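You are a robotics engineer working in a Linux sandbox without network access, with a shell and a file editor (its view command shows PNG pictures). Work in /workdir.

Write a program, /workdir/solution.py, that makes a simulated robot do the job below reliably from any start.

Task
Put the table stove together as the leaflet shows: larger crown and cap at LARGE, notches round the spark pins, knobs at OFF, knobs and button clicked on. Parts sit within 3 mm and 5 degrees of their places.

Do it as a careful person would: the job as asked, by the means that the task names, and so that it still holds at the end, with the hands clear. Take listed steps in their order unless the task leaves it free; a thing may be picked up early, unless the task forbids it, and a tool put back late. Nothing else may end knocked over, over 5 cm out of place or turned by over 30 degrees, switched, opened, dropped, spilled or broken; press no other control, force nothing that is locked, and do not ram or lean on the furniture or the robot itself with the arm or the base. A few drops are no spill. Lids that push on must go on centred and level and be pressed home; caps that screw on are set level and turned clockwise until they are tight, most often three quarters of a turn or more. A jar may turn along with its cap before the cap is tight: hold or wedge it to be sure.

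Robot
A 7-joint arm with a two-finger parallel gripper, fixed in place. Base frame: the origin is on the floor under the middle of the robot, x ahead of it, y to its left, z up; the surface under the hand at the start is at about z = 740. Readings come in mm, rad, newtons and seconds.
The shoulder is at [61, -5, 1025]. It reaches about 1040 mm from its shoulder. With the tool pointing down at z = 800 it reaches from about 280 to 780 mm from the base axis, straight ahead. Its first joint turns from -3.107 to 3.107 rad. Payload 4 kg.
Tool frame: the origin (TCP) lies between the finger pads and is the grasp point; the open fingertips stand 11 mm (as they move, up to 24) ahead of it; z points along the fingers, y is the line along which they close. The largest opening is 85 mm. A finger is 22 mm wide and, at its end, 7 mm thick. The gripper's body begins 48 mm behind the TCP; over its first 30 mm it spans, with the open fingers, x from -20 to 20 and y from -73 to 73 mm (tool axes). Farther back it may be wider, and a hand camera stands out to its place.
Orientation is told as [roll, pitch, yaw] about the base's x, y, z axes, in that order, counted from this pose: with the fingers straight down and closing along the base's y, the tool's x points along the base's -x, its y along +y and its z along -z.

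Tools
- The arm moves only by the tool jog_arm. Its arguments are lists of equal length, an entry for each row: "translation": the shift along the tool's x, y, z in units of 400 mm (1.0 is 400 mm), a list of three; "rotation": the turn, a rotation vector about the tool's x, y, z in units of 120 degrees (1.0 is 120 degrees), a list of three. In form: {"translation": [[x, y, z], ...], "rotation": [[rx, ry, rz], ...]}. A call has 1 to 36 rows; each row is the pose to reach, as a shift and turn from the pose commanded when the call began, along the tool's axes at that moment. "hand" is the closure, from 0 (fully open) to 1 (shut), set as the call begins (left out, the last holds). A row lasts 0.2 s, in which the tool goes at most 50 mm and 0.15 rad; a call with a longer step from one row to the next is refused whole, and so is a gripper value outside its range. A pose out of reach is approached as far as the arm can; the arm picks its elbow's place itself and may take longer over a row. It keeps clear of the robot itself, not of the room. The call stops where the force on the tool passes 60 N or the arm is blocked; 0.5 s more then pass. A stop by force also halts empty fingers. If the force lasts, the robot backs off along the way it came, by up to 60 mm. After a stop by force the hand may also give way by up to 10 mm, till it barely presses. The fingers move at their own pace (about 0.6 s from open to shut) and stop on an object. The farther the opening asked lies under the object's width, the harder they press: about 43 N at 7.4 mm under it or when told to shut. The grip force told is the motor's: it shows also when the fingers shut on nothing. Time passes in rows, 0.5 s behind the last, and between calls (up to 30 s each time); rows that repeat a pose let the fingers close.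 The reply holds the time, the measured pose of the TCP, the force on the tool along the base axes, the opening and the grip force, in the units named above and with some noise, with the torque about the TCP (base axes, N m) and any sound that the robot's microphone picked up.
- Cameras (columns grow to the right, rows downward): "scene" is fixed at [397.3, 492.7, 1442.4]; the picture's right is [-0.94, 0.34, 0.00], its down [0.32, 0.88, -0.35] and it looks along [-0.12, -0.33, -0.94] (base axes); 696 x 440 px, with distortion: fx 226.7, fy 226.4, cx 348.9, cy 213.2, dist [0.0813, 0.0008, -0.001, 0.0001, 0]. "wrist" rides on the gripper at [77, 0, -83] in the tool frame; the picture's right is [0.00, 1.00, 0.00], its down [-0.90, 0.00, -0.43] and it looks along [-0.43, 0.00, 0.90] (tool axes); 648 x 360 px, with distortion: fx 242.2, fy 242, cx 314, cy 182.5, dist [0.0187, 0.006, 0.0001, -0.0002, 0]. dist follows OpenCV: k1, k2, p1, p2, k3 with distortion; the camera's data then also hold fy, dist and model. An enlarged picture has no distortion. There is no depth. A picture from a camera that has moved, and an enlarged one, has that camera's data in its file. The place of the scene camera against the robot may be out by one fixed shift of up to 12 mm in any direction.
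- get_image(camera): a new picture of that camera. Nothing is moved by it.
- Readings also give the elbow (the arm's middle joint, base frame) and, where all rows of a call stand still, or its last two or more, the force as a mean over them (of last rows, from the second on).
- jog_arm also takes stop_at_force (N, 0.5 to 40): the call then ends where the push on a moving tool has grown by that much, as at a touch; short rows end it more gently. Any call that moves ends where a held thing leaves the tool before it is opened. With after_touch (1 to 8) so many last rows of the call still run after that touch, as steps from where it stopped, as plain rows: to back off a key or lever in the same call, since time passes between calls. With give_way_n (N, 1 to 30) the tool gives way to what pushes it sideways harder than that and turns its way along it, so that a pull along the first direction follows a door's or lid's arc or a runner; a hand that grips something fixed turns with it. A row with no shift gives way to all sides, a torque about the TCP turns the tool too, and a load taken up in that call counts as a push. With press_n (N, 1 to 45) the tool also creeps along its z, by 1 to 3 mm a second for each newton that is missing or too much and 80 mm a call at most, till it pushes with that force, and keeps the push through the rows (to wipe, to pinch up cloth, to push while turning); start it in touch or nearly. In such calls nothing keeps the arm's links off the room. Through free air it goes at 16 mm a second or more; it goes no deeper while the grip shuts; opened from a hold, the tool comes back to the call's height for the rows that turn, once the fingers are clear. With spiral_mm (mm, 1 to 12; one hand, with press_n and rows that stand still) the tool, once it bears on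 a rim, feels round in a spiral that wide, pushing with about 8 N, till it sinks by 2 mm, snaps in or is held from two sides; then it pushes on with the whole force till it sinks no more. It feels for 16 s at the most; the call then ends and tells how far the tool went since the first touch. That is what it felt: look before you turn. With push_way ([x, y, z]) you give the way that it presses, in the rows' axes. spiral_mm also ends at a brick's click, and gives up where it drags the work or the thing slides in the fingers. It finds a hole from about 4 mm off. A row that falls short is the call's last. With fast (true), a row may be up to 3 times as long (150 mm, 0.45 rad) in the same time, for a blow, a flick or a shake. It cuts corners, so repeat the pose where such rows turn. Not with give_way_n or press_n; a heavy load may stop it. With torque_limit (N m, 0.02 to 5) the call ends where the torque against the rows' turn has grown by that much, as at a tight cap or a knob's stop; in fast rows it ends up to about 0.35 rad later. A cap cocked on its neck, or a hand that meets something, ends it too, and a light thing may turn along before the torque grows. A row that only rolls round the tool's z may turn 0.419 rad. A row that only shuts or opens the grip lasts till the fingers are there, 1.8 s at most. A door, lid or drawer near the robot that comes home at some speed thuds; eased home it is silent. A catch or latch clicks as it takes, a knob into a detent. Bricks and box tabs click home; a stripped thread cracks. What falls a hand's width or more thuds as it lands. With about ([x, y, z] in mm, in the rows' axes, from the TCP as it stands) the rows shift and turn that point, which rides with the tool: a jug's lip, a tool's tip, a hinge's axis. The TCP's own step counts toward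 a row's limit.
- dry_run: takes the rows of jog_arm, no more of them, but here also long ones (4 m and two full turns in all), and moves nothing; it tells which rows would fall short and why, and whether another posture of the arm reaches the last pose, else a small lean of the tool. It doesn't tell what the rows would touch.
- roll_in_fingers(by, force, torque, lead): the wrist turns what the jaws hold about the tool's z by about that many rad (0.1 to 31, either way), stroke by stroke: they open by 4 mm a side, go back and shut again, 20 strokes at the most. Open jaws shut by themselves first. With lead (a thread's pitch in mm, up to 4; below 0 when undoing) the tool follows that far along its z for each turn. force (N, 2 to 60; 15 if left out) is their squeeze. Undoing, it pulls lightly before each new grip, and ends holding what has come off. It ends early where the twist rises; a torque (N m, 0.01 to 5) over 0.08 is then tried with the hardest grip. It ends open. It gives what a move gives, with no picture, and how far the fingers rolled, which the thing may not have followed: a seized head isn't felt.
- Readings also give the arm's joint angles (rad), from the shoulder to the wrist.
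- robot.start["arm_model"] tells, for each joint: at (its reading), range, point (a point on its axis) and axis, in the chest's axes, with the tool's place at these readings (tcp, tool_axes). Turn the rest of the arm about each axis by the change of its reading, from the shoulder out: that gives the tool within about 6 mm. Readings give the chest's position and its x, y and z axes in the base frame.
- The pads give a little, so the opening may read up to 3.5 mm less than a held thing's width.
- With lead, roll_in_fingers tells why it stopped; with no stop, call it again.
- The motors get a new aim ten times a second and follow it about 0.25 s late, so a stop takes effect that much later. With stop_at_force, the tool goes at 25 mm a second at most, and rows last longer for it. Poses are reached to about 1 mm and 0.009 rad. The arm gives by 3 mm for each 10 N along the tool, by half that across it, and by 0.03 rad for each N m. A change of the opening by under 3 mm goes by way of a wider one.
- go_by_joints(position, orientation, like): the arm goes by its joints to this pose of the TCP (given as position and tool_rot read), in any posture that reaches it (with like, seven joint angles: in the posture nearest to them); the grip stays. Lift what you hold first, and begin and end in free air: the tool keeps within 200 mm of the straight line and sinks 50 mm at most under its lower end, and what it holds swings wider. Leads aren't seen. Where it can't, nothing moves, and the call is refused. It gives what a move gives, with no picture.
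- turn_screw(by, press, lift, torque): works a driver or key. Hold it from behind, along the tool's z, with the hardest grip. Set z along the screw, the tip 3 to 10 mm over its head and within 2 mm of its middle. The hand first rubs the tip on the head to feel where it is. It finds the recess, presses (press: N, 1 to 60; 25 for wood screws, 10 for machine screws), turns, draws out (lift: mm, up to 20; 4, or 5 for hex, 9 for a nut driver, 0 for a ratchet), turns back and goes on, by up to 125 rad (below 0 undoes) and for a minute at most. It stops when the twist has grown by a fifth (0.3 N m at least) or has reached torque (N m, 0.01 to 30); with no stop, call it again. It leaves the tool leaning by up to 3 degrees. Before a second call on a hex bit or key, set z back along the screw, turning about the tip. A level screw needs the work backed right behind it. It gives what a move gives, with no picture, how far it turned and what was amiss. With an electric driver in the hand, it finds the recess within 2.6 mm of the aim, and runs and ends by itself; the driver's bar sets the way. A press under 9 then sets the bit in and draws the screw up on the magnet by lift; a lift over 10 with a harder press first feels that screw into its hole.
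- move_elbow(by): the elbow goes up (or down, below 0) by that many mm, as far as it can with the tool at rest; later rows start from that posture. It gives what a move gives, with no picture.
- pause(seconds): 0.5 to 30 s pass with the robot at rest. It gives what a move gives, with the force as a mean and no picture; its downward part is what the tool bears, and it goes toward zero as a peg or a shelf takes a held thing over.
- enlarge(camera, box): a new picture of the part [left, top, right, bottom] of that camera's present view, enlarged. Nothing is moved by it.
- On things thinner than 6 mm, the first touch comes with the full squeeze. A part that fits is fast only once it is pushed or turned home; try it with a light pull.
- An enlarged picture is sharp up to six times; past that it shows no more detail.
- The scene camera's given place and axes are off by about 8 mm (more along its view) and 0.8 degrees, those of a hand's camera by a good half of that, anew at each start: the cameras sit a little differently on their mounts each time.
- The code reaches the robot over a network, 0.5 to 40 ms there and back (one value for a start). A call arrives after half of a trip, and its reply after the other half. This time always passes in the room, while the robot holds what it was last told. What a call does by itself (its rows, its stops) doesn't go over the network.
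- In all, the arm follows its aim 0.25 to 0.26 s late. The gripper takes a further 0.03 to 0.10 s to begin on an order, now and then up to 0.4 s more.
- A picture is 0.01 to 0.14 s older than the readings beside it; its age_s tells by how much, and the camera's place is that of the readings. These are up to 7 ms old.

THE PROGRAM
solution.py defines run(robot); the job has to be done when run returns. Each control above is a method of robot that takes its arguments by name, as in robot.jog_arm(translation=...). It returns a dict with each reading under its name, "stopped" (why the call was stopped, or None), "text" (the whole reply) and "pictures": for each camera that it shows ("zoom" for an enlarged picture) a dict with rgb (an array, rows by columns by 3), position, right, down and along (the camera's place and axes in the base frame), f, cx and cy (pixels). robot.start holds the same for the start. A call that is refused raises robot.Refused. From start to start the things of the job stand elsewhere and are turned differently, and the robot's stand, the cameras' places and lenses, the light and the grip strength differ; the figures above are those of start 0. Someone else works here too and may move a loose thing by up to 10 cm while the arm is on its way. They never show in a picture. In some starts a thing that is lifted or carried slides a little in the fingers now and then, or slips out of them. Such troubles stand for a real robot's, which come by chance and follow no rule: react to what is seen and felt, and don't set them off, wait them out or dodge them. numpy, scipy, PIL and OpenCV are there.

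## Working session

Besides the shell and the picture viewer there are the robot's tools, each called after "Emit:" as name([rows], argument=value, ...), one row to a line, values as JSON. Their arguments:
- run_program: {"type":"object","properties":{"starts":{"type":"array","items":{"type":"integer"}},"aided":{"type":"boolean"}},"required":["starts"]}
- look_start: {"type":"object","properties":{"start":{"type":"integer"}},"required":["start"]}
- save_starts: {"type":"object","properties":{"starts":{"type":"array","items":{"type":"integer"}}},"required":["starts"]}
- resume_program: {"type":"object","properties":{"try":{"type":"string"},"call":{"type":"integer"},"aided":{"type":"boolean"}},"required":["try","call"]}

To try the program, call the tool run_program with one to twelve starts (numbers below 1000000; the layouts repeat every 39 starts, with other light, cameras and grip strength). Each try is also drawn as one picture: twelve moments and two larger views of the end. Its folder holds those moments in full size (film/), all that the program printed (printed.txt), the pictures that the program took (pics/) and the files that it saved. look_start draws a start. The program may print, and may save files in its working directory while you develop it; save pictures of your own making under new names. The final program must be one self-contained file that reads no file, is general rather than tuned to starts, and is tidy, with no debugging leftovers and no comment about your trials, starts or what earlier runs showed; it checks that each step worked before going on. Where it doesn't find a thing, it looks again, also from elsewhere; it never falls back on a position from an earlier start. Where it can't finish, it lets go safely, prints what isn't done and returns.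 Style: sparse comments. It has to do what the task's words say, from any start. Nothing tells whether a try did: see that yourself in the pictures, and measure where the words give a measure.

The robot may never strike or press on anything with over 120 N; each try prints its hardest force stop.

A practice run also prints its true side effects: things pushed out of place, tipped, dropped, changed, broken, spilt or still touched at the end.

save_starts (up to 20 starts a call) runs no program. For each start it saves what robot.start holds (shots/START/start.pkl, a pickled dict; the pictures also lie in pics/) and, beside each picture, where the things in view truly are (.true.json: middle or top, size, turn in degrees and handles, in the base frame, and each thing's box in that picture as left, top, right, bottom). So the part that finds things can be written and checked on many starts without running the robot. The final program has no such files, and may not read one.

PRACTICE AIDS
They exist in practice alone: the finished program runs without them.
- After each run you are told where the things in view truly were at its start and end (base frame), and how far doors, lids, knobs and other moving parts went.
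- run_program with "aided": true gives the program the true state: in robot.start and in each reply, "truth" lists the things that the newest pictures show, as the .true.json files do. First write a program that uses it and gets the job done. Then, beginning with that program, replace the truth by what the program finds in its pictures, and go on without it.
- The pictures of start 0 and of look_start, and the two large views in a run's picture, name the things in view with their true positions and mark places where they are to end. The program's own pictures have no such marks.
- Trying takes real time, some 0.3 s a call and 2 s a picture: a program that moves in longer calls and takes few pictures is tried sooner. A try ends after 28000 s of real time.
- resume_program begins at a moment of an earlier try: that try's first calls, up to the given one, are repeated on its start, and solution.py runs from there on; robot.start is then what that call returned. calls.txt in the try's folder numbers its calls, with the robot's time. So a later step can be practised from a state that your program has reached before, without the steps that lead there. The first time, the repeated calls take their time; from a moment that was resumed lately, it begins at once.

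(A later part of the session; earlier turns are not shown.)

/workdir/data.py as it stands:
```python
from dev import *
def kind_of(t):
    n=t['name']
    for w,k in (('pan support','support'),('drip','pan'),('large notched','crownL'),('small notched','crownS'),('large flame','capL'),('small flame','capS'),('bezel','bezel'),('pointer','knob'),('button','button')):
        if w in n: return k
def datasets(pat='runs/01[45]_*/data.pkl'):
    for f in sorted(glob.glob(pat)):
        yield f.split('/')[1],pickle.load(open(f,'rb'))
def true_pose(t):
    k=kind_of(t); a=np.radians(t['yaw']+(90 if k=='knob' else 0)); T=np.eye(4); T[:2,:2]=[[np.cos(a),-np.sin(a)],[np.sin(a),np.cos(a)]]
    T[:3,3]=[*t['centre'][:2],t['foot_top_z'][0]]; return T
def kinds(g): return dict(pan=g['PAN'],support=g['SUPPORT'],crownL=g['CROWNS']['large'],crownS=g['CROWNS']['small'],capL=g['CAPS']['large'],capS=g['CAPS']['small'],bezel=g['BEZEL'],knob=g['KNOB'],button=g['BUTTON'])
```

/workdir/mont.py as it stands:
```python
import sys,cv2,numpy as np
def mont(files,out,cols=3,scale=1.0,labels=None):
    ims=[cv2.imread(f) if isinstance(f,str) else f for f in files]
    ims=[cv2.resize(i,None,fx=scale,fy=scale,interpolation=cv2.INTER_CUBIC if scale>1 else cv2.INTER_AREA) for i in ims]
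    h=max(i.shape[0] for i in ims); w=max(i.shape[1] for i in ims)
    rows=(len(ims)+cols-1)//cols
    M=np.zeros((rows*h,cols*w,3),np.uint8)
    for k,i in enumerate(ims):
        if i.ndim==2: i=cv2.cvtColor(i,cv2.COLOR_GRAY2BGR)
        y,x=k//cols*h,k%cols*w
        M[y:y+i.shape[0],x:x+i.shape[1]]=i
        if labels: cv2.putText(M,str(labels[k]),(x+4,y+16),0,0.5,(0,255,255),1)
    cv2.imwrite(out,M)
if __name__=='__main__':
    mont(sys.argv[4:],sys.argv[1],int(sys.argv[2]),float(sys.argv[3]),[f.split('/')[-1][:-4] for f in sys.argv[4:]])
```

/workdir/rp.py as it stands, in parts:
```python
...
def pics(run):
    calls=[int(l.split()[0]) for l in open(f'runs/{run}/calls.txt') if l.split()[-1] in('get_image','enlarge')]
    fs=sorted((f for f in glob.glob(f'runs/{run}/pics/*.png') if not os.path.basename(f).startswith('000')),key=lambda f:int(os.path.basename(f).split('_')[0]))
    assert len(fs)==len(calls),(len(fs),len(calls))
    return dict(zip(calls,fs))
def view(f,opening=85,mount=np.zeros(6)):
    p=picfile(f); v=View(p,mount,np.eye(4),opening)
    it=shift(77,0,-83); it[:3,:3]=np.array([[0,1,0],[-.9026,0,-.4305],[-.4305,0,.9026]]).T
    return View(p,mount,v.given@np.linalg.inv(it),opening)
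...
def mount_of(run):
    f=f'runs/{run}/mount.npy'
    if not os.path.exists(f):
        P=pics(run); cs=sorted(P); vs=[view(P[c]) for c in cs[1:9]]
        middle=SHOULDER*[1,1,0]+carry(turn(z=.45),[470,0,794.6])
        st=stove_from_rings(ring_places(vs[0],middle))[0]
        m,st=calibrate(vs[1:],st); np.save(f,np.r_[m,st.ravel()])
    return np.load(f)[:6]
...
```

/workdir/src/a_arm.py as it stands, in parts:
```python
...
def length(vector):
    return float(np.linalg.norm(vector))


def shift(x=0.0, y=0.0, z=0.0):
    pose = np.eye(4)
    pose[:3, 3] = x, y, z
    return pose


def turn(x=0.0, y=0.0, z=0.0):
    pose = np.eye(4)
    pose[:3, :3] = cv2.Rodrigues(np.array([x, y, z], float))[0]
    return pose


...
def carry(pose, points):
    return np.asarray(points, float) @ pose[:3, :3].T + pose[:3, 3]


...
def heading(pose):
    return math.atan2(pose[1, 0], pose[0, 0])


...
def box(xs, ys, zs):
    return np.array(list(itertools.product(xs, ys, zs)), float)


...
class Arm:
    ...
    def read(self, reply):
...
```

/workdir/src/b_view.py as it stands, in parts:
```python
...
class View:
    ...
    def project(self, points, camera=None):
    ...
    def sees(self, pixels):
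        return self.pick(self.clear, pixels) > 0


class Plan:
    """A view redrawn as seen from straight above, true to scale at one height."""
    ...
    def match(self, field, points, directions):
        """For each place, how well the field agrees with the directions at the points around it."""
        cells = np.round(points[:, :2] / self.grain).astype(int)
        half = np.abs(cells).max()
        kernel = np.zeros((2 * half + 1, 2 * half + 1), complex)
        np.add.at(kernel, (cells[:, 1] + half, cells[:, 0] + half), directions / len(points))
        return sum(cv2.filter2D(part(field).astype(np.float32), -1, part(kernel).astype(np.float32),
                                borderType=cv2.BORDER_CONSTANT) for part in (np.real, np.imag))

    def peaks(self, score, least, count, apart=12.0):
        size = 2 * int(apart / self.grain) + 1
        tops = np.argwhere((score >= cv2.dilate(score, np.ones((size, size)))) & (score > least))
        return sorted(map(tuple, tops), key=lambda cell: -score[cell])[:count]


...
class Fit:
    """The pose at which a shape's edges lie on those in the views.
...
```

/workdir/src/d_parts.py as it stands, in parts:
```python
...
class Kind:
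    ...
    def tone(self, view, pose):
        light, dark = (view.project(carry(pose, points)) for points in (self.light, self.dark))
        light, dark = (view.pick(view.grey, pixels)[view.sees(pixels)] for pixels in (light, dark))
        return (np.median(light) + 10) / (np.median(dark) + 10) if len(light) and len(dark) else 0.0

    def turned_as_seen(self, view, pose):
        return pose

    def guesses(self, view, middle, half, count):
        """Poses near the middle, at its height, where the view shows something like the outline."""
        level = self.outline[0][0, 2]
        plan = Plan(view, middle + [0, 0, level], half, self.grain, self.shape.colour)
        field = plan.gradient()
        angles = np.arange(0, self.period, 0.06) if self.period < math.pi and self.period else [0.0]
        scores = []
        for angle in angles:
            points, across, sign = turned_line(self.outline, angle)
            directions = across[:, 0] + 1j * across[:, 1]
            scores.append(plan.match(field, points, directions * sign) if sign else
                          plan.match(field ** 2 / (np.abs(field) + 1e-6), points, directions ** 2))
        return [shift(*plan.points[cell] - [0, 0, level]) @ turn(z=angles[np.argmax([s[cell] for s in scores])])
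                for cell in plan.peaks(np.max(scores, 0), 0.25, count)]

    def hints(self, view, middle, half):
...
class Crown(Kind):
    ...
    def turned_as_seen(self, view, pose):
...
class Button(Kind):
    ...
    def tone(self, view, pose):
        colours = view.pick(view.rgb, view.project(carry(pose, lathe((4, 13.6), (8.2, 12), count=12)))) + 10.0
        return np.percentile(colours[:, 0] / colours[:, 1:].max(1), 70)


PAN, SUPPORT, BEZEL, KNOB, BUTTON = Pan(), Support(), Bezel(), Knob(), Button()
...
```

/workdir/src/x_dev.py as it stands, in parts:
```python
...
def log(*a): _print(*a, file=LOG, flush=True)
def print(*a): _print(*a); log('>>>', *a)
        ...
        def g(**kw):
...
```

Emit:
run_program(starts=[22,24,26,36,8,15,32,37], aided=true)

```text
start 22: the program ran to its end; ended at 419 s after 287 calls; force stops 0; side effects: none; picture: runs/021_start22/film.png
truly, at the start (base frame, mm): table stove middle [297.0, 484.0, 780.0], turned -46.0 degrees; drip pan middle [-134.0, 715.0, 751.0], turned -45.0 degrees; large notched crown middle [242.0, 821.0, 750.0], turned 39.0 degrees; large flame cap middle [82.0, 686.0, 750.0], turned -45.0 degrees; square pan support middle [10.0, 826.0, 767.0], turned -45.0 degrees; knob bezel middle [25.0, 619.0, 753.0], turned -45.0 degrees; drip pan middle [546.0, 65.0, 751.0], turned 86.0 degrees; small notched crown middle [560.0, 355.0, 754.0], turned 162.0 degrees; small flame cap middle [502.0, 266.0, 750.0], turned -45.0 degrees; square pan support middle [702.0, 304.0, 766.0], turned 133.0 degrees; knob bezel middle [435.0, 209.0, 753.0], turned -45.0 degrees; pointer knob middle [-23.0, 668.0, 756.0], turned 5.0 degrees; pointer knob middle [347.0, 101.0, 752.0], turned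 45.0 degrees; spark button middle [472.0, 158.0, 751.0], turned -12.0 degrees; small burner tray middle [552.0, 177.0, 745.0], turned -45.0 degrees
truly, at the end (base frame, mm): table stove middle [297.0, 484.0, 780.0], turned -46.0 degrees; drip pan middle [234.0, 576.0, 802.0], turned 8.0 degrees; large notched crown middle [234.0, 576.0, 813.0], turned -136.0 degrees; large flame cap middle [235.0, 576.0, 825.0], turned 30.0 degrees; square pan support middle [234.0, 577.0, 818.0], turned -45.0 degrees; knob bezel middle [143.0, 488.0, 797.0], turned 29.0 degrees; drip pan middle [388.0, 419.0, 802.0], turned 112.0 degrees; small flame cap middle [388.0, 419.0, 825.0], turned 10.0 degrees; square pan support middle [388.0, 420.0, 818.0], turned 134.0 degrees; knob bezel middle [297.0, 331.0, 797.0], turned 9.0 degrees; pointer knob middle [144.0, 487.0, 813.0], turned -46.0 degrees; pointer knob middle [347.0, 101.0, 752.0], turned 45.0 degrees; spark button middle [472.0, 158.0, 751.0], turned -12.0 degrees; large burner tray middle [-7.0, 735.0, 745.0], turned -45.0 degrees; blue napkin middle [78.0, 1075.0, 762.0]
knob no knob was found

start 24: the program ran to its end; ended at 406 s after 285 calls; force stops 0; side effects: none; picture: runs/021_start24/film.png
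truly, at the start (base frame, mm): table stove middle [585.0, 129.0, 780.0], turned -89.0 degrees; drip pan middle [461.0, 600.0, 751.0], turned -90.0 degrees; large notched crown middle [720.0, 437.0, 754.0], turned -151.0 degrees; large flame cap middle [611.0, 408.0, 750.0], turned -111.0 degrees; square pan support middle [638.0, 631.0, 766.0], turned 95.0 degrees; knob bezel middle [505.0, 420.0, 753.0], turned -90.0 degrees; drip pan middle [474.0, -336.0, 751.0], turned -75.0 degrees; small notched crown middle [699.0, -148.0, 754.0], turned 66.0 degrees; small flame cap middle [585.0, -147.0, 750.0], turned -118.0 degrees; square pan support middle [641.0, -317.0, 767.0], turned -90.0 degrees; knob bezel middle [505.0, -160.0, 753.0], turned -90.0 degrees; pointer knob middle [444.0, 484.0, 756.0], turned -167.0 degrees; pointer knob middle [446.0, -134.0, 756.0], turned -123.0 degrees; spark button middle [404.0, -191.0, 751.0], turned -67.0 degrees
truly, at the end (base frame, mm): table stove middle [585.0, 129.0, 780.0], turned -89.0 degrees; drip pan middle [602.0, 240.0, 802.0], turned -91.0 degrees; large notched crown middle [603.0, 240.0, 813.0], turned -179.0 degrees; large flame cap middle [604.0, 239.0, 825.0], turned -90.0 degrees; square pan support middle [603.0, 240.0, 818.0], turned 91.0 degrees; knob bezel middle [475.0, 236.0, 797.0], turned -58.0 degrees; drip pan middle [608.0, 19.0, 802.0], turned -93.0 degrees; small notched crown middle [608.0, 19.0, 813.0], turned -179.0 degrees; small flame cap middle [608.0, 20.0, 825.0], turned -118.0 degrees; square pan support middle [607.0, 19.0, 818.0], turned -89.0 degrees; knob bezel middle [480.0, 17.0, 797.0], turned -89.0 degrees; pointer knob middle [476.0, 237.0, 813.0], turned -89.0 degrees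; pointer knob middle [480.0, 17.0, 813.0], turned -89.0 degrees; spark button middle [478.0, 127.0, 805.0], turned -35.0 degrees; small burner tray middle [566.0, -263.0, 745.0], turned -90.0 degrees; stove leaflet middle [909.0, 95.0, 873.0], turned -93.0 degrees

start 26: the program ran to its end; ended at 398 s after 283 calls; force stops 0; side effects: none; picture: runs/021_start26/film.png
truly, at the start (base frame, mm): table stove middle [402.0, 370.0, 780.0], turned -45.0 degrees; drip pan middle [60.0, 609.0, 751.0], turned 41.0 degrees; large notched crown middle [368.0, 762.0, 750.0], turned 59.0 degrees; large flame cap middle [244.0, 636.0, 750.0], turned 156.0 degrees; square pan support middle [151.0, 755.0, 767.0], turned -45.0 degrees; knob bezel middle [166.0, 548.0, 753.0], turned -45.0 degrees; drip pan middle [672.0, -21.0, 751.0], turned -45.0 degrees; small notched crown middle [751.0, 347.0, 750.0], turned -20.0 degrees; small flame cap middle [681.0, 260.0, 750.0], turned -64.0 degrees; square pan support middle [783.0, 123.0, 767.0], turned -45.0 degrees; knob bezel middle [576.0, 138.0, 753.0], turned -45.0 degrees; pointer knob middle [103.0, 496.0, 756.0], turned 8.0 degrees; pointer knob middle [509.0, 75.0, 756.0], turned -106.0 degrees; spark button middle [620.0, 101.0, 751.0], turned 46.0 degrees; large burner tray middle [134.0, 665.0, 745.0], turned -45.0 degrees
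truly, at the end (base frame, mm): table stove middle [402.0, 370.0, 780.0], turned -45.0 degrees; drip pan middle [338.0, 463.0, 802.0], turned 126.0 degrees; square pan support middle [339.0, 463.0, 818.0], turned -45.0 degrees; knob bezel middle [248.0, 374.0, 797.0], turned 19.0 degrees; drip pan middle [494.0, 305.0, 802.0], turned 9.0 degrees; small notched crown middle [493.0, 306.0, 813.0], turned -136.0 degrees; small flame cap middle [494.0, 306.0, 825.0], turned -28.0 degrees; square pan support middle [493.0, 307.0, 818.0], turned -46.0 degrees; knob bezel middle [403.0, 217.0, 797.0], turned -10.0 degrees; pointer knob middle [248.0, 374.0, 813.0], turned -46.0 degrees; pointer knob middle [403.0, 217.0, 813.0], turned -46.0 degrees; spark button middle [325.0, 295.0, 805.0], turned 83.0 degrees; stove leaflet middle [609.0, 621.0, 873.0], turned -42.0 degrees; small burner tray middle [693.0, 106.0, 745.0], turned -45.0 degrees; large burner tray middle [135.0, 665.0, 745.0], turned -45.0 degrees

start 36: the program ran to its end; ended at 399 s after 280 calls; force stops 0; side effects: none; picture: runs/021_start36/film.png
truly, at the start (base frame, mm): table stove middle [315.0, 440.0, 780.0], turned -45.0 degrees; drip pan middle [-63.0, 715.0, 751.0], turned -45.0 degrees; large notched crown middle [235.0, 780.0, 754.0], turned -31.0 degrees; large flame cap middle [153.0, 686.0, 750.0], turned -45.0 degrees; square pan support middle [81.0, 826.0, 767.0], turned -45.0 degrees; knob bezel middle [95.0, 619.0, 753.0], turned -45.0 degrees; drip pan middle [593.0, 53.0, 751.0], turned -46.0 degrees; small notched crown middle [659.0, 442.0, 750.0], turned -125.0 degrees; small flame cap middle [581.0, 264.0, 750.0], turned 68.0 degrees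; square pan support middle [706.0, 195.0, 767.0], turned -46.0 degrees; knob bezel middle [499.0, 212.0, 753.0], turned -46.0 degrees; pointer knob middle [-24.0, 532.0, 752.0], turned 104.0 degrees; pointer knob middle [447.0, 146.0, 756.0], turned 45.0 degrees; spark button middle [555.0, 188.0, 751.0], turned -143.0 degrees
truly, at the end (base frame, mm): table stove middle [315.0, 440.0, 780.0], turned -45.0 degrees; drip pan middle [251.0, 532.0, 802.0], turned -3.0 degrees; large flame cap middle [252.0, 532.0, 825.0], turned 30.0 degrees; square pan support middle [252.0, 532.0, 818.0], turned -45.0 degrees; knob bezel middle [161.0, 443.0, 797.0], turned 29.0 degrees; drip pan middle [407.0, 376.0, 802.0], turned 31.0 degrees; small notched crown middle [407.0, 375.0, 813.0], turned -135.0 degrees; small flame cap middle [407.0, 375.0, 825.0], turned 112.0 degrees; square pan support middle [407.0, 376.0, 818.0], turned -45.0 degrees; knob bezel middle [317.0, 287.0, 797.0], turned 0.0 degrees; pointer knob middle [161.0, 443.0, 813.0], turned -45.0 degrees; pointer knob middle [316.0, 286.0, 813.0], turned -45.0 degrees; spark button middle [239.0, 364.0, 805.0], turned -79.0 degrees; large burner tray middle [64.0, 735.0, 745.0], turned -45.0 degrees; small burner tray middle [615.0, 179.0, 745.0], turned -46.0 degrees; stove leaflet middle [531.0, 707.0, 873.0], turned -47.0 degrees

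start 8: the program ran to its end; ended at 458 s after 320 calls; force stops 0; side effects: none; picture: runs/021_start8/film.png
truly, at the start (base frame, mm): table stove middle [385.0, 30.0, 780.0], turned -91.0 degrees; drip pan middle [330.0, 514.0, 751.0], turned -96.0 degrees; large notched crown middle [688.0, 311.0, 750.0], turned 35.0 degrees; large flame cap middle [443.0, 327.0, 750.0], turned -90.0 degrees; square pan support middle [491.0, 477.0, 767.0], turned -90.0 degrees; knob bezel middle [355.0, 320.0, 753.0], turned -90.0 degrees; drip pan middle [301.0, -436.0, 751.0], turned -91.0 degrees; small notched crown middle [621.0, -248.0, 750.0], turned 122.0 degrees; small flame cap middle [436.0, -266.0, 750.0], turned -91.0 degrees; square pan support middle [481.0, -417.0, 767.0], turned -91.0 degrees; knob bezel middle [348.0, -257.0, 753.0], turned -91.0 degrees; pointer knob middle [281.0, 365.0, 756.0], turned -163.0 degrees; pointer knob middle [280.0, -255.0, 756.0], turned -61.0 degrees; spark button middle [346.0, -344.0, 751.0], turned 37.0 degrees; small burner tray middle [406.0, -363.0, 745.0], turned -91.0 degrees
truly, at the end (base frame, mm): table stove middle [385.0, 30.0, 780.0], turned -91.0 degrees; drip pan middle [408.0, 140.0, 802.0], turned -50.0 degrees; large notched crown middle [407.0, 140.0, 813.0], turned -178.0 degrees; large flame cap middle [407.0, 141.0, 825.0], turned -71.0 degrees; square pan support middle [407.0, 140.0, 818.0], turned -91.0 degrees; knob bezel middle [280.0, 141.0, 797.0], turned -61.0 degrees; drip pan middle [402.0, -81.0, 802.0], turned -63.0 degrees; small notched crown middle [402.0, -81.0, 813.0], turned 179.0 degrees; small flame cap middle [401.0, -81.0, 825.0], turned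 -103.0 degrees; square pan support middle [404.0, -81.0, 818.0], turned 179.0 degrees; knob bezel middle [276.0, -79.0, 797.0], turned -113.0 degrees; pointer knob middle [280.0, 142.0, 813.0], turned -91.0 degrees; pointer knob middle [276.0, -78.0, 813.0], turned -91.0 degrees; spark button middle [278.0, 32.0, 805.0], turned 46.0 degrees; stove leaflet middle [679.0, 32.0, 873.0], turned -89.0 degrees; small burner tray middle [406.0, -363.0, 745.0], turned -91.0 degrees
drip pan the drip pan is not between the fingers
drip pan the drip pan is not between the fingers
knob the knob has moved

start 15: the program ran to its end; ended at 422 s after 301 calls; force stops 0; side effects: none; picture: runs/021_start15/film.png
truly, at the start (base frame, mm): table stove middle [375.0, 346.0, 780.0], turned -45.0 degrees; drip pan middle [-13.0, 576.0, 751.0], turned 43.0 degrees; large notched crown middle [387.0, 705.0, 750.0], turned -132.0 degrees; large flame cap middle [177.0, 592.0, 750.0], turned -50.0 degrees; square pan support middle [50.0, 766.0, 766.0], turned -151.0 degrees; knob bezel middle [131.0, 513.0, 753.0], turned -45.0 degrees; drip pan middle [637.0, -56.0, 751.0], turned -45.0 degrees; small notched crown middle [640.0, 235.0, 754.0], turned -33.0 degrees; small flame cap middle [608.0, 160.0, 750.0], turned -45.0 degrees; square pan support middle [748.0, 88.0, 767.0], turned -45.0 degrees; knob bezel middle [541.0, 103.0, 753.0], turned -45.0 degrees; pointer knob middle [106.0, 376.0, 752.0], turned -44.0 degrees; pointer knob middle [480.0, 29.0, 756.0], turned 83.0 degrees; spark button middle [536.0, 6.0, 751.0], turned 55.0 degrees; small burner tray middle [658.0, 71.0, 745.0], turned -45.0 degrees
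truly, at the end (base frame, mm): table stove middle [375.0, 346.0, 780.0], turned -45.0 degrees; drip pan middle [311.0, 438.0, 802.0], turned 129.0 degrees; large notched crown middle [312.0, 439.0, 813.0], turned -135.0 degrees; large flame cap middle [311.0, 439.0, 825.0], turned 20.0 degrees; square pan support middle [310.0, 439.0, 818.0], turned -135.0 degrees; knob bezel middle [222.0, 349.0, 797.0], turned 20.0 degrees; drip pan middle [468.0, 283.0, 802.0], turned 19.0 degrees; small notched crown middle [467.0, 282.0, 813.0], turned -134.0 degrees; small flame cap middle [467.0, 282.0, 825.0], turned -11.0 degrees; square pan support middle [467.0, 284.0, 818.0], turned -45.0 degrees; knob bezel middle [377.0, 193.0, 797.0], turned -10.0 degrees; pointer knob middle [221.0, 349.0, 813.0], turned -45.0 degrees; pointer knob middle [377.0, 193.0, 813.0], turned -45.0 degrees; spark button middle [299.0, 271.0, 805.0], turned 100.0 degrees; stove leaflet middle [663.0, 509.0, 873.0], turned -41.0 degrees; large burner tray middle [99.0, 629.0, 745.0], turned -45.0 degrees
large crown the large crown has moved

start 32: the program ran to its end; ended at 439 s after 300 calls; force stops 0; side effects: none; picture: runs/021_start32/film.png
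truly, at the start (base frame, mm): table stove middle [560.0, 130.0, 780.0], turned -90.0 degrees; drip pan middle [476.0, 583.0, 751.0], turned -92.0 degrees; large notched crown middle [672.0, 429.0, 754.0], turned 86.0 degrees; large flame cap middle [593.0, 427.0, 750.0], turned -90.0 degrees; square pan support middle [641.0, 577.0, 767.0], turned -90.0 degrees; knob bezel middle [505.0, 420.0, 753.0], turned -90.0 degrees; drip pan middle [461.0, -340.0, 751.0], turned -90.0 degrees; small notched crown middle [782.0, -209.0, 750.0], turned -4.0 degrees; small flame cap middle [593.0, -167.0, 750.0], turned -90.0 degrees; square pan support middle [630.0, -359.0, 766.0], turned -91.0 degrees; knob bezel middle [505.0, -160.0, 753.0], turned -90.0 degrees; pointer knob middle [373.0, 263.0, 752.0], turned -42.0 degrees; pointer knob middle [420.0, -135.0, 756.0], turned 80.0 degrees; spark button middle [450.0, -206.0, 751.0], turned -3.0 degrees; small burner tray middle [565.0, -265.0, 745.0], turned -90.0 degrees
truly, at the end (base frame, mm): table stove middle [560.0, 130.0, 780.0], turned -90.0 degrees; drip pan middle [581.0, 241.0, 802.0], turned -91.0 degrees; large notched crown middle [581.0, 241.0, 813.0], turned -180.0 degrees; large flame cap middle [582.0, 240.0, 825.0], turned -69.0 degrees; square pan support middle [581.0, 240.0, 818.0], turned -90.0 degrees; knob bezel middle [453.0, 240.0, 797.0], turned -59.0 degrees; drip pan middle [581.0, 20.0, 802.0], turned -61.0 degrees; small notched crown middle [580.0, 20.0, 813.0], turned -179.0 degrees; small flame cap middle [581.0, 19.0, 825.0], turned -88.0 degrees; square pan support middle [580.0, 20.0, 818.0], turned -90.0 degrees; knob bezel middle [452.0, 20.0, 797.0], turned -90.0 degrees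; pointer knob middle [453.0, 240.0, 813.0], turned -90.0 degrees; pointer knob middle [453.0, 20.0, 813.0], turned -90.0 degrees; spark button middle [453.0, 130.0, 805.0], turned 16.0 degrees; small burner tray middle [565.0, -265.0, 745.0], turned -90.0 degrees; large burner tray middle [565.0, 525.0, 745.0], turned -90.0 degrees

start 37: the program ran to its end; ended at 445 s after 322 calls; force stops 0; side effects: none; picture: runs/021_start37/film.png
truly, at the start (base frame, mm): table stove middle [415.0, 30.0, 780.0], turned -89.0 degrees; drip pan middle [289.0, 513.0, 751.0], turned -14.0 degrees; large notched crown middle [530.0, 319.0, 754.0], turned 160.0 degrees; large flame cap middle [425.0, 328.0, 750.0], turned -89.0 degrees; square pan support middle [485.0, 542.0, 766.0], turned 82.0 degrees; knob bezel middle [338.0, 319.0, 753.0], turned -89.0 degrees; drip pan middle [311.0, -440.0, 751.0], turned -90.0 degrees; small notched crown middle [631.0, -255.0, 750.0], turned 151.0 degrees; small flame cap middle [443.0, -267.0, 750.0], turned -90.0 degrees; square pan support middle [498.0, -476.0, 766.0], turned -83.0 degrees; knob bezel middle [355.0, -260.0, 753.0], turned -90.0 degrees; pointer knob middle [226.0, 131.0, 752.0], turned -4.0 degrees; pointer knob middle [277.0, -277.0, 756.0], turned -142.0 degrees; spark button middle [339.0, -342.0, 751.0], turned -60.0 degrees; small burner tray middle [415.0, -365.0, 745.0], turned -90.0 degrees
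truly, at the end (base frame, mm): table stove middle [415.0, 30.0, 780.0], turned -89.0 degrees; drip pan middle [432.0, 141.0, 802.0], turned -29.0 degrees; large notched crown middle [433.0, 141.0, 813.0], turned -178.0 degrees; large flame cap middle [434.0, 142.0, 825.0], turned -67.0 degrees; square pan support middle [434.0, 140.0, 818.0], turned 1.0 degrees; knob bezel middle [305.0, 138.0, 797.0], turned -60.0 degrees; drip pan middle [438.0, -79.0, 802.0], turned -66.0 degrees; small notched crown middle [438.0, -79.0, 813.0], turned -178.0 degrees; small flame cap middle [439.0, -78.0, 825.0], turned -99.0 degrees; square pan support middle [438.0, -80.0, 818.0], turned -89.0 degrees; knob bezel middle [311.0, -83.0, 797.0], turned -109.0 degrees; pointer knob middle [311.0, -82.0, 813.0], turned -89.0 degrees; pointer knob middle [306.0, 138.0, 813.0], turned -89.0 degrees; spark button middle [308.0, 28.0, 805.0], turned -55.0 degrees; large burner tray middle [396.0, 425.0, 745.0], turned -89.0 degrees; small burner tray middle [415.0, -365.0, 745.0], turned -90.0 degrees
drip pan the arm was stopped on its way: stopped in row 2: the held thing left the t
```

```bash
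cd /workdir; grep " knob score" runs/021_start22/log.txt | sed -E 's/  +/ /g' | cut -c1-150 | tail -4; grep -B4 ">>> drip" runs/021_start8/log.txt | sed -E 's/  +/ /g' | cut -c1-150; grep -B3 -A8 ">>> drip" runs/021_start37/log.txt | sed -E 's/  +/ /g' | cut -c1-150;  cat > sl.py <<'E'
import sys,glob,re,numpy as np
for f in sorted(glob.glob(f'runs/{sys.argv[1]}_*/log.txt')):
    prev=''; out=[]
    for l in open(f):
        if l.startswith('slide'):
            a=[np.array(x.split(),float) for x in re.findall(r'\[(.*?)\]',l)]
            n=[np.linalg.norm(x*[1,1,1,.7,.7,.7]) for x in a]
            if min(n)>1: out.append(l[6:l.index('[')]+' '.join(f'{x:g}' for x in a[np.argmin(n)])+' T'+re.sub(' +',' ',prev[prev.find('TRUE')+6:-1]))
        elif l.startswith('push'): out.append(re.sub(r'(\.\d)\d+',r'\1',l.strip()))
        prev=l
    print(f.split('/')[1],'; '.join(out))
E
python3 sl.py 021
```

```text
247 check_load<bring knob score 0.97 sight 0.51 swell 0.4 [-0.2 -0. -0.3 0.1 0. 0.1] [141.9 487. 833.2] lean 0.3 TRUE d=[-1.1 -0.1 -0.3] yaw -0 tilt 0
247 check_load<bring knob score 0.99 sight 0.51 swell 0.4 [ 0.1 -0. 0. 0.1 1. 0.1] [141.9 487. 833.5] lean 1.1 TRUE d=[-0.9 0.1 0. ] yaw -0 tilt 0
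254 is_seated<fill knob score 0.69 sight 1.00 swell 0.1 [-0.5 0.2 -0. -0. 0. -0.4] [142.5 487.6 799.6] lean 0.0 TRUE d=[-1.5 0.6 -0.9] yaw -0 tilt 0
254 is_seated<fill knob score 0.68 sight 1.00 swell 0.2 [-0.6 0.2 -0.1 -0.2 0.1 -0.6] [142.4 487.5 799.5] lean 0.2 TRUE d=[-1.6 0.5 -1. ] yaw -0 tilt 
 49 jog {'translation': 10, 'stop_at_force': 4} [368.9 471.7 775.1] [ 0.78 0.89 -0.18 1.45 -0.07 0.78 -0.13] [-0.4 1.1 -0.1] 17.2 0.1 
 50 jog {'translation': 4, 'hand': 1.0} [369. 471.8 775.4] [ 0.78 0.89 -0.18 1.45 -0.07 0.78 -0.13] [ 0.4 -0.2 -0.1] 3.9 34.1 
51 pick<fill drip pan score 0.32 sight 0.70 swell -0.5 [ 0. 0.4 -0.6 1. -1.2 -0. ] [329.1 513.5 744.6] lean 1.6 TRUE d=[-2. -1.6 0.6] yaw -0 tilt 0
 52 jog {'translation': 4, 'hand': 0.8} [368.9 471.8 775.4] [ 0.78 0.89 -0.18 1.45 -0.07 0.78 -0.13] [-0.7 -0.2 0.3] 17.0 0.1 
>>> drip pan the drip pan is not between the fingers
--
 78 jog {'translation': 10, 'stop_at_force': 4} [ 344.6 -398. 774.4] [-0.61 0.79 0.36 1.72 -0.1 0.67 0.07] [ 0.1 -0.1 0.7] 16.8 0.0 
 79 jog {'translation': 4, 'hand': 1.0} [ 344.5 -398.1 774.6] [-0.61 0.79 0.36 1.72 -0.1 0.67 0.07] [-0.6 0.1 0. ] 4.1 34.0 
80 pick<fill drip pan score 0.34 sight 0.71 swell -0.8 [-0.7 1.1 -0.2 0. -0.1 -0. ] [ 298.7 -434.8 743.9] lean 0.2 TRUE d=[-2.3 0.2 -0.1] yaw -0 tilt 
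 81 jog {'translation': 4, 'hand': 0.8} [ 344.5 -398.1 774.6] [-0.61 0.79 0.36 1.72 -0.1 0.67 0.07] [ 0.1 0.3 -0.2] 16.9 0.0 
>>> drip pan the drip pan is not between the fingers
51 pick<fill drip pan score 0.35 sight 0.71 swell 0.1 [-0. -0.1 10. -5.7 1.4 -0. ] [287.3 512.6 738.7] lean 5.9 TRUE d=[-0.5 0.3 -5.4] yaw -0 tilt 0
 52 jog {'translation': 3} [338.7 542.4 803.8] [ 0.9 1.11 -0.42 0.88 0.27 1.36 0.89] [ 0.3 -0.9 0.3] 0.1 30.9 
 53 jog {'translation': 13} [335. 537.6 793.3] [ 0.9 1.12 -0.42 0.89 0.27 1.36 0.89] [-1.1 -1. -7. ] 0.1 30.1 stopped in row 2: the held thing left th
>>> drip pan the arm was stopped on its way: stopped in row 2: the held thing left the t
 54 jog {'translation': 12} [261.4 453.5 940.2] [ 0.99 0.43 -0.23 1.7 0.15 0.83 -0.13] [ 0.1 0.3 -0.7] 0.1 30.4 
56 recognise<examine drip pan score 1.00 sight 1.00 swell 0.1 [ 0. 0. -0.1 0.5 -0.5 -0.3] [287. 513.3 743.9] lean 0.6 TRUE d=[-0. 1.2 -0.1] yaw 0 tilt
 57 jog {'translation': 2} [263.3 456.7 909.9] [ 1. 0.48 -0.22 1.73 0.16 0.76 -0.14] [-0.2 -0.3 0.4] 0.1 31.1 
58 recognise<examine drip pan score 0.99 sight 1.00 swell 0.1 [-0. 0. -0. 0.1 0. -0.1] [287.3 512.9 744.1] lean 0.7 TRUE d=[0.2 0.9 0.1] yaw 0 tilt 0
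 59 jog {'translation': 4, 'hand': 0.8} [263.3 456.6 909.9] [ 1. 0.48 -0.22 1.73 0.16 0.76 -0.14] [ 0.3 0.8 -1.1] 16.6 0.0 
 60 jog {'translation': 6} [344.6 502.6 828.6] [ 0.79 0.91 -0.36 1.23 0.13 1.09 0.29] [ 0.3 0.4 -0.2] 16.6 0.1 
61 measure<pick drip pan score 0.81 sight 1.00 swell 0.1 [-0.2 0. 0. -0.3 0.4 0. ] [287. 512.9 744.1] lean 0.2 TRUE d=[0. 0.9 0.1] yaw -0 tilt 0
61 measure<pick drip pan score 0.64 sight 0.91 swell 0.1 [-0. 0. -0. -0. 0. 0.] [287. 512.9 744.1] lean 0.2 TRUE d=[0. 0.9 0.1] yaw -0 tilt 0
021_start15 drip pan -0 0.5 1.5 0.4 -1 -0 T=[-0.2 -1. 0.2] yaw -0 tilt 0; push 12 2.8 []; push 12 -0.5 []; push 8 -0.6 []; push 12 0.7 ['snap']; knob -0.8 -0.1 -1.7 -0.1 0 -0.2 T=[ 0.9 0.6 -0.4] yaw -0 tilt 3; push 12 0.3 ['snap']
021_start22 drip pan 0.3 -0.3 -1.6 -1 0 -0 T=[-0.8 1.1 -2.2] yaw -0 tilt 0; large cap 0.6 -0.4 -0.3 0 2.2 -0 T=[-0.8 0.8 -0.9] yaw 0 tilt 2; small cap -1.1 -0 -1 0.2 0 -0 T=[-0.9 -0.5 -0.8] yaw 0 tilt 1
021_start24 drip pan -0.8 0.1 0.4 2.5 0 -0 T=[-0.5 -0.1 1.1] yaw 0 tilt 2; push 8 0.4 []; push 12 -0.0 []; small cap -0 0.8 -0.5 -0.9 0 0 T=[ 0.4 0.2 -0.1] yaw 0 tilt 1; push 12 0.6 []; push 12 0.4 ['snap']; push 12 0.1 ['snap']; push 12 0.0 ['snap']
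021_start26 drip pan -1.2 0.1 -0 0.4 0 -0 T=[ 0.5 -1.3 0.6] yaw -0 tilt 1; drip pan 1 0.2 -0.3 -0.1 -0 0 T=[0.7 1. 1. ] yaw 0 tilt 1; small cap -0.8 0.7 -0.7 0 -0.3 -0 T=[ 0.7 0.8 -1.1] yaw 0 tilt 1; knob -0.4 -0 -0.9 -0.1 0 0.3 T=[ 0.9 -0.1 1. ] yaw -0 tilt 0; push 12 -0.0 ['snap']; push 12 1.0 ['snap']; push 12 0.1 ['snap']
021_start32 drip pan 0.1 -0.1 -1.1 0.2 0 -0 T=[ 0. 0.1 -0.6] yaw -0 tilt 1; large crown -0 0 -0.2 0.1 -0 -3.4 T=[-0.2 -0.3 -1.2] yaw -0 tilt 0; push 12 -0.1 []; push 12 0.6 []; push 12 0.9 ['snap']; spark button -0.1 -0.1 -0.4 -0.5 9.8 0 T=[ 1.4 0.2 -0.7] yaw 0 tilt 0; push 8 1.9 []
021_start36 push 8 2.1 []; push 12 -0.0 []
021_start37 drip pan 1.8 0.7 -1.3 1.2 -2 -0 T=[1.5 0.5 0.9] yaw 0 tilt 2; drip pan 0.1 0.9 1.7 -1.4 0 -0 T=[1. 0.3 0.3] yaw 0 tilt 1; small crown 0.5 0.2 -5 0.5 -2.6 -0.1 T=[ 0.7 0.6 -0.1] yaw -0 tilt 3; large cap -0.3 -0.9 -0.4 1.4 0 -0 T=[ 0.8 0.5 -1. ] yaw 0 tilt 2; pan support -0 0.1 -3.1 0.2 -0 -0 T=[ 0.2 0.1 -0.6] yaw 0 tilt 1; push 12 1.0 []; push 12 0.4 ['snap']; push 12 0.5 ['snap']; push 12 0.1 ['snap']
021_start8 drip pan -1 0.9 0.3 0.1 -0.6 0 T=[-1.6 -0.8 0.5] yaw 0 tilt 0; drip pan 1.3 -1.1 -0.1 -1.5 0 -0 T=[-0.1 -0.3 -2.4] yaw -0 tilt 0; push 8 -0.1 []; push 8 1.9 []; push 12 0.2 ['snap']
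```

```bash
cd /workdir; cat > t20.py <<'E'
from rp import *
ims=[]
for run in ('020_start22','021_start22'):
    P=pics(run); m=mount_of(run); t=np.array([347,101,740.])
    for c,f in P.items():
        if 'wrist' not in f or c<18: continue
        v=view(f,20 if c>40 else 85,m); px=v.project(t+[0,0,12])
        if not v.sees(px[None])[0] or length((v.eye-t)[:2])>330: continue
        middle=np.r_[v.eye[:2],742.5]
        gs=KNOB.guesses(v,middle,300,30); i=[k for k,g in enumerate(gs) if length(g[:2,3]-t[:2])<6]
        f1=Fit(KNOB.rough,shift(*t),[v],[4,4,1.5,.03,.03,.06],4); p2=KNOB.turned_as_seen(v,f1.pose); f2=Fit(KNOB.shape,p2,[v],[1,1,2,.05,.05,.05],1.5)
        print(run,c,'off %.0f'%length((v.eye-t)[:2]),'rank',i,len(gs),'rough %.2f fine %.2f sight %.2f tone %.2f yaw %.0f'%(f1.score,f2.score,f2.sight,KNOB.tone(v,f2.pose),math.degrees(heading(f2.pose))))
        x,y=px.astype(int); im=np.pad(v.rgb[...,::-1],((45,45),(45,45),(0,0)))[y:y+90,x:x+90]; ims.append(cv2.resize(im,None,fx=2.2,fy=2.2,interpolation=cv2.INTER_CUBIC))
cv2.imwrite('v/m1.png',np.hstack(ims[:9]))
E
python3 t20.py
```

```text
020_start22 26 off 170 rank [] 30 rough 0.58 fine 0.81 sight 1.00 tone 2.45 yaw 136
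020_start22 261 off 169 rank [] 30 rough 0.35 fine 0.60 sight 0.28 tone 2.43 yaw 152
020_start22 272 off 143 rank [] 30 rough 0.62 fine 0.79 sight 1.00 tone 2.44 yaw 138
020_start22 283 off 141 rank [] 30 rough 0.57 fine 0.83 sight 0.92 tone 2.42 yaw 136
020_start22 286 off 319 rank [] 30 rough 0.79 fine 0.93 sight 1.00 tone 4.87 yaw 136
020_start22 295 off 17 rank [0] 18 rough 0.66 fine 0.84 sight 1.00 tone 5.34 yaw 135
020_start22 300 off 169 rank [] 30 rough 0.59 fine 0.70 sight 0.32 tone 2.22 yaw 152
020_start22 311 off 143 rank [] 30 rough 0.58 fine 0.75 sight 1.00 tone 2.61 yaw 135
020_start22 322 off 141 rank [] 30 rough 0.62 fine 0.81 sight 0.91 tone 2.46 yaw 137
020_start22 325 off 319 rank [] 30 rough 0.72 fine 0.92 sight 1.00 tone 4.83 yaw 136
020_start22 334 off 14 rank [0] 21 rough 0.57 fine 0.84 sight 1.00 tone 4.76 yaw 135
020_start22 339 off 168 rank [] 30 rough 0.56 fine 0.60 sight 0.42 tone 2.31 yaw 152
020_start22 350 off 143 rank [] 30 rough 0.58 fine 0.75 sight 1.00 tone 2.65 yaw 138
020_start22 362 off 141 rank [] 27 rough 0.62 fine 0.82 sight 0.92 tone 2.39 yaw 136
020_start22 365 off 318 rank [] 30 rough 0.71 fine 0.90 sight 1.00 tone 4.65 yaw 136
021_start22 26 off 169 rank [] 30 rough 0.54 fine 0.76 sight 1.00 tone 2.32 yaw 139
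021_start22 259 off 167 rank [] 30 rough 0.45 fine 0.62 sight 0.37 tone 2.10 yaw 155
021_start22 270 off 143 rank [] 30 rough 0.50 fine 0.75 sight 1.00 tone 2.46 yaw 136
021_start22 281 off 141 rank [] 30 rough 0.60 fine 0.86 sight 0.89 tone 2.41 yaw 135
021_start22 283 off 319 rank [] 30 rough 0.74 fine 0.93 sight 1.00 tone 4.72 yaw 135
```

View /workdir/v/m1.png

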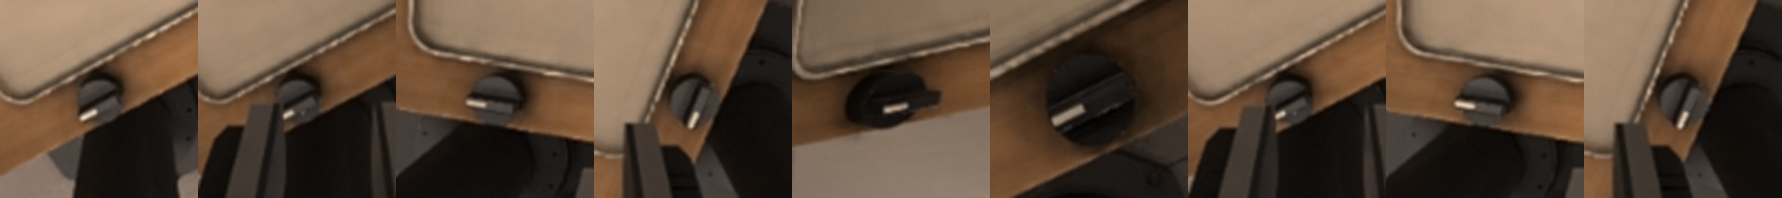

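```bash
cd /workdir; python3 - <<'E'
p='src/d_parts.py'; s=open(p).read()
s=s.replace('''    def turned_as_seen(self, view, pose):
        def tones(degrees):''','''    def guesses(self, view, middle, half, count):
        """Also the poses that put the pointer on a white stroke with black beside and behind it."""
        plan = Plan(view, middle + [0, 0, self.height], half, self.grain)
        tones, angles = np.log(plan.grey + 15), np.arange(24) * math.pi / 12
        strokes = [box(range(5, 14, 2), (y,), (0,)) for y in (0, 4, -4)] + [box(range(-12, 0, 2), (-2, 2), (0,))]
        scores = []
        for angle in angles:
            white, *black = (plan.match(tones, carry(turn(z=angle), points), np.ones(len(points))) for points in strokes)
            scores.append((white - np.max(black, 0)) * plan.clear)
        return super().guesses(view, middle, half, count) + [
            shift(*plan.points[cell] - [0, 0, self.height]) @ turn(z=angles[np.argmax([s[cell] for s in scores])])
            for cell in plan.peaks(np.max(scores, 0), 0.35, count)]

    def turned_as_seen(self, view, pose):
        def tones(degrees):''')
open(p,'w').write(s)
p='src/b_view.py'; s=open(p).read()
s=s.replace('''borderType=cv2.BORDER_CONSTANT) for part in (np.real, np.imag))''','''borderType=cv2.BORDER_CONSTANT) for part in (np.real, np.imag) if part(kernel).any())''')
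open(p,'w').write(s)
E
sed -i 's/gs=KNOB.guesses(v,middle,300,30)/import time; t0=time.time(); gs=KNOB.guesses(v,middle,300,5); print("%.2f"%(time.time()-t0),end=" ")/' t20.py; python3 t20.py | cut -c1-60; cd runs; python3 ../mont.py /workdir/v/m1.png 3 0.9 021_start8/f0051_pick.jpg 021_start8/f0080_pick.jpg 021_start37/f0051_pick.jpg $(ls 021_start37/f*check_load.jpg | head -2) $(ls 021_start8/f*check_load.jpg | head -1)
```

```text
0.68 020_start22 26 off 170 rank [5] 10 rough 0.58 fine 0.81
0.54 020_start22 261 off 169 rank [6] 10 rough 0.35 fine 0.6
0.54 020_start22 272 off 143 rank [5] 9 rough 0.62 fine 0.79
0.53 020_start22 283 off 141 rank [5] 10 rough 0.57 fine 0.8
0.53 020_start22 286 off 319 rank [6] 10 rough 0.79 fine 0.9
0.53 020_start22 295 off 17 rank [0, 5] 10 rough 0.66 fine 0
0.53 020_start22 300 off 169 rank [8] 10 rough 0.59 fine 0.7
0.53 020_start22 311 off 143 rank [5] 10 rough 0.58 fine 0.7
0.52 020_start22 322 off 141 rank [5] 10 rough 0.62 fine 0.8
0.52 020_start22 325 off 319 rank [6] 10 rough 0.72 fine 0.9
0.52 020_start22 334 off 14 rank [0, 5] 10 rough 0.57 fine 0
0.52 020_start22 339 off 168 rank [6] 10 rough 0.56 fine 0.6
0.52 020_start22 350 off 143 rank [5] 10 rough 0.58 fine 0.7
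0.53 020_start22 362 off 141 rank [5] 10 rough 0.62 fine 0.8
0.52 020_start22 365 off 318 rank [] 10 rough 0.71 fine 0.90
0.52 021_start22 26 off 169 rank [5] 10 rough 0.54 fine 0.76
0.55 021_start22 259 off 167 rank [8] 10 rough 0.45 fine 0.6
0.51 021_start22 270 off 143 rank [5] 9 rough 0.50 fine 0.75
0.51 021_start22 281 off 141 rank [5] 10 rough 0.60 fine 0.8
0.52 021_start22 283 off 319 rank [6] 10 rough 0.74 fine 0.9
```

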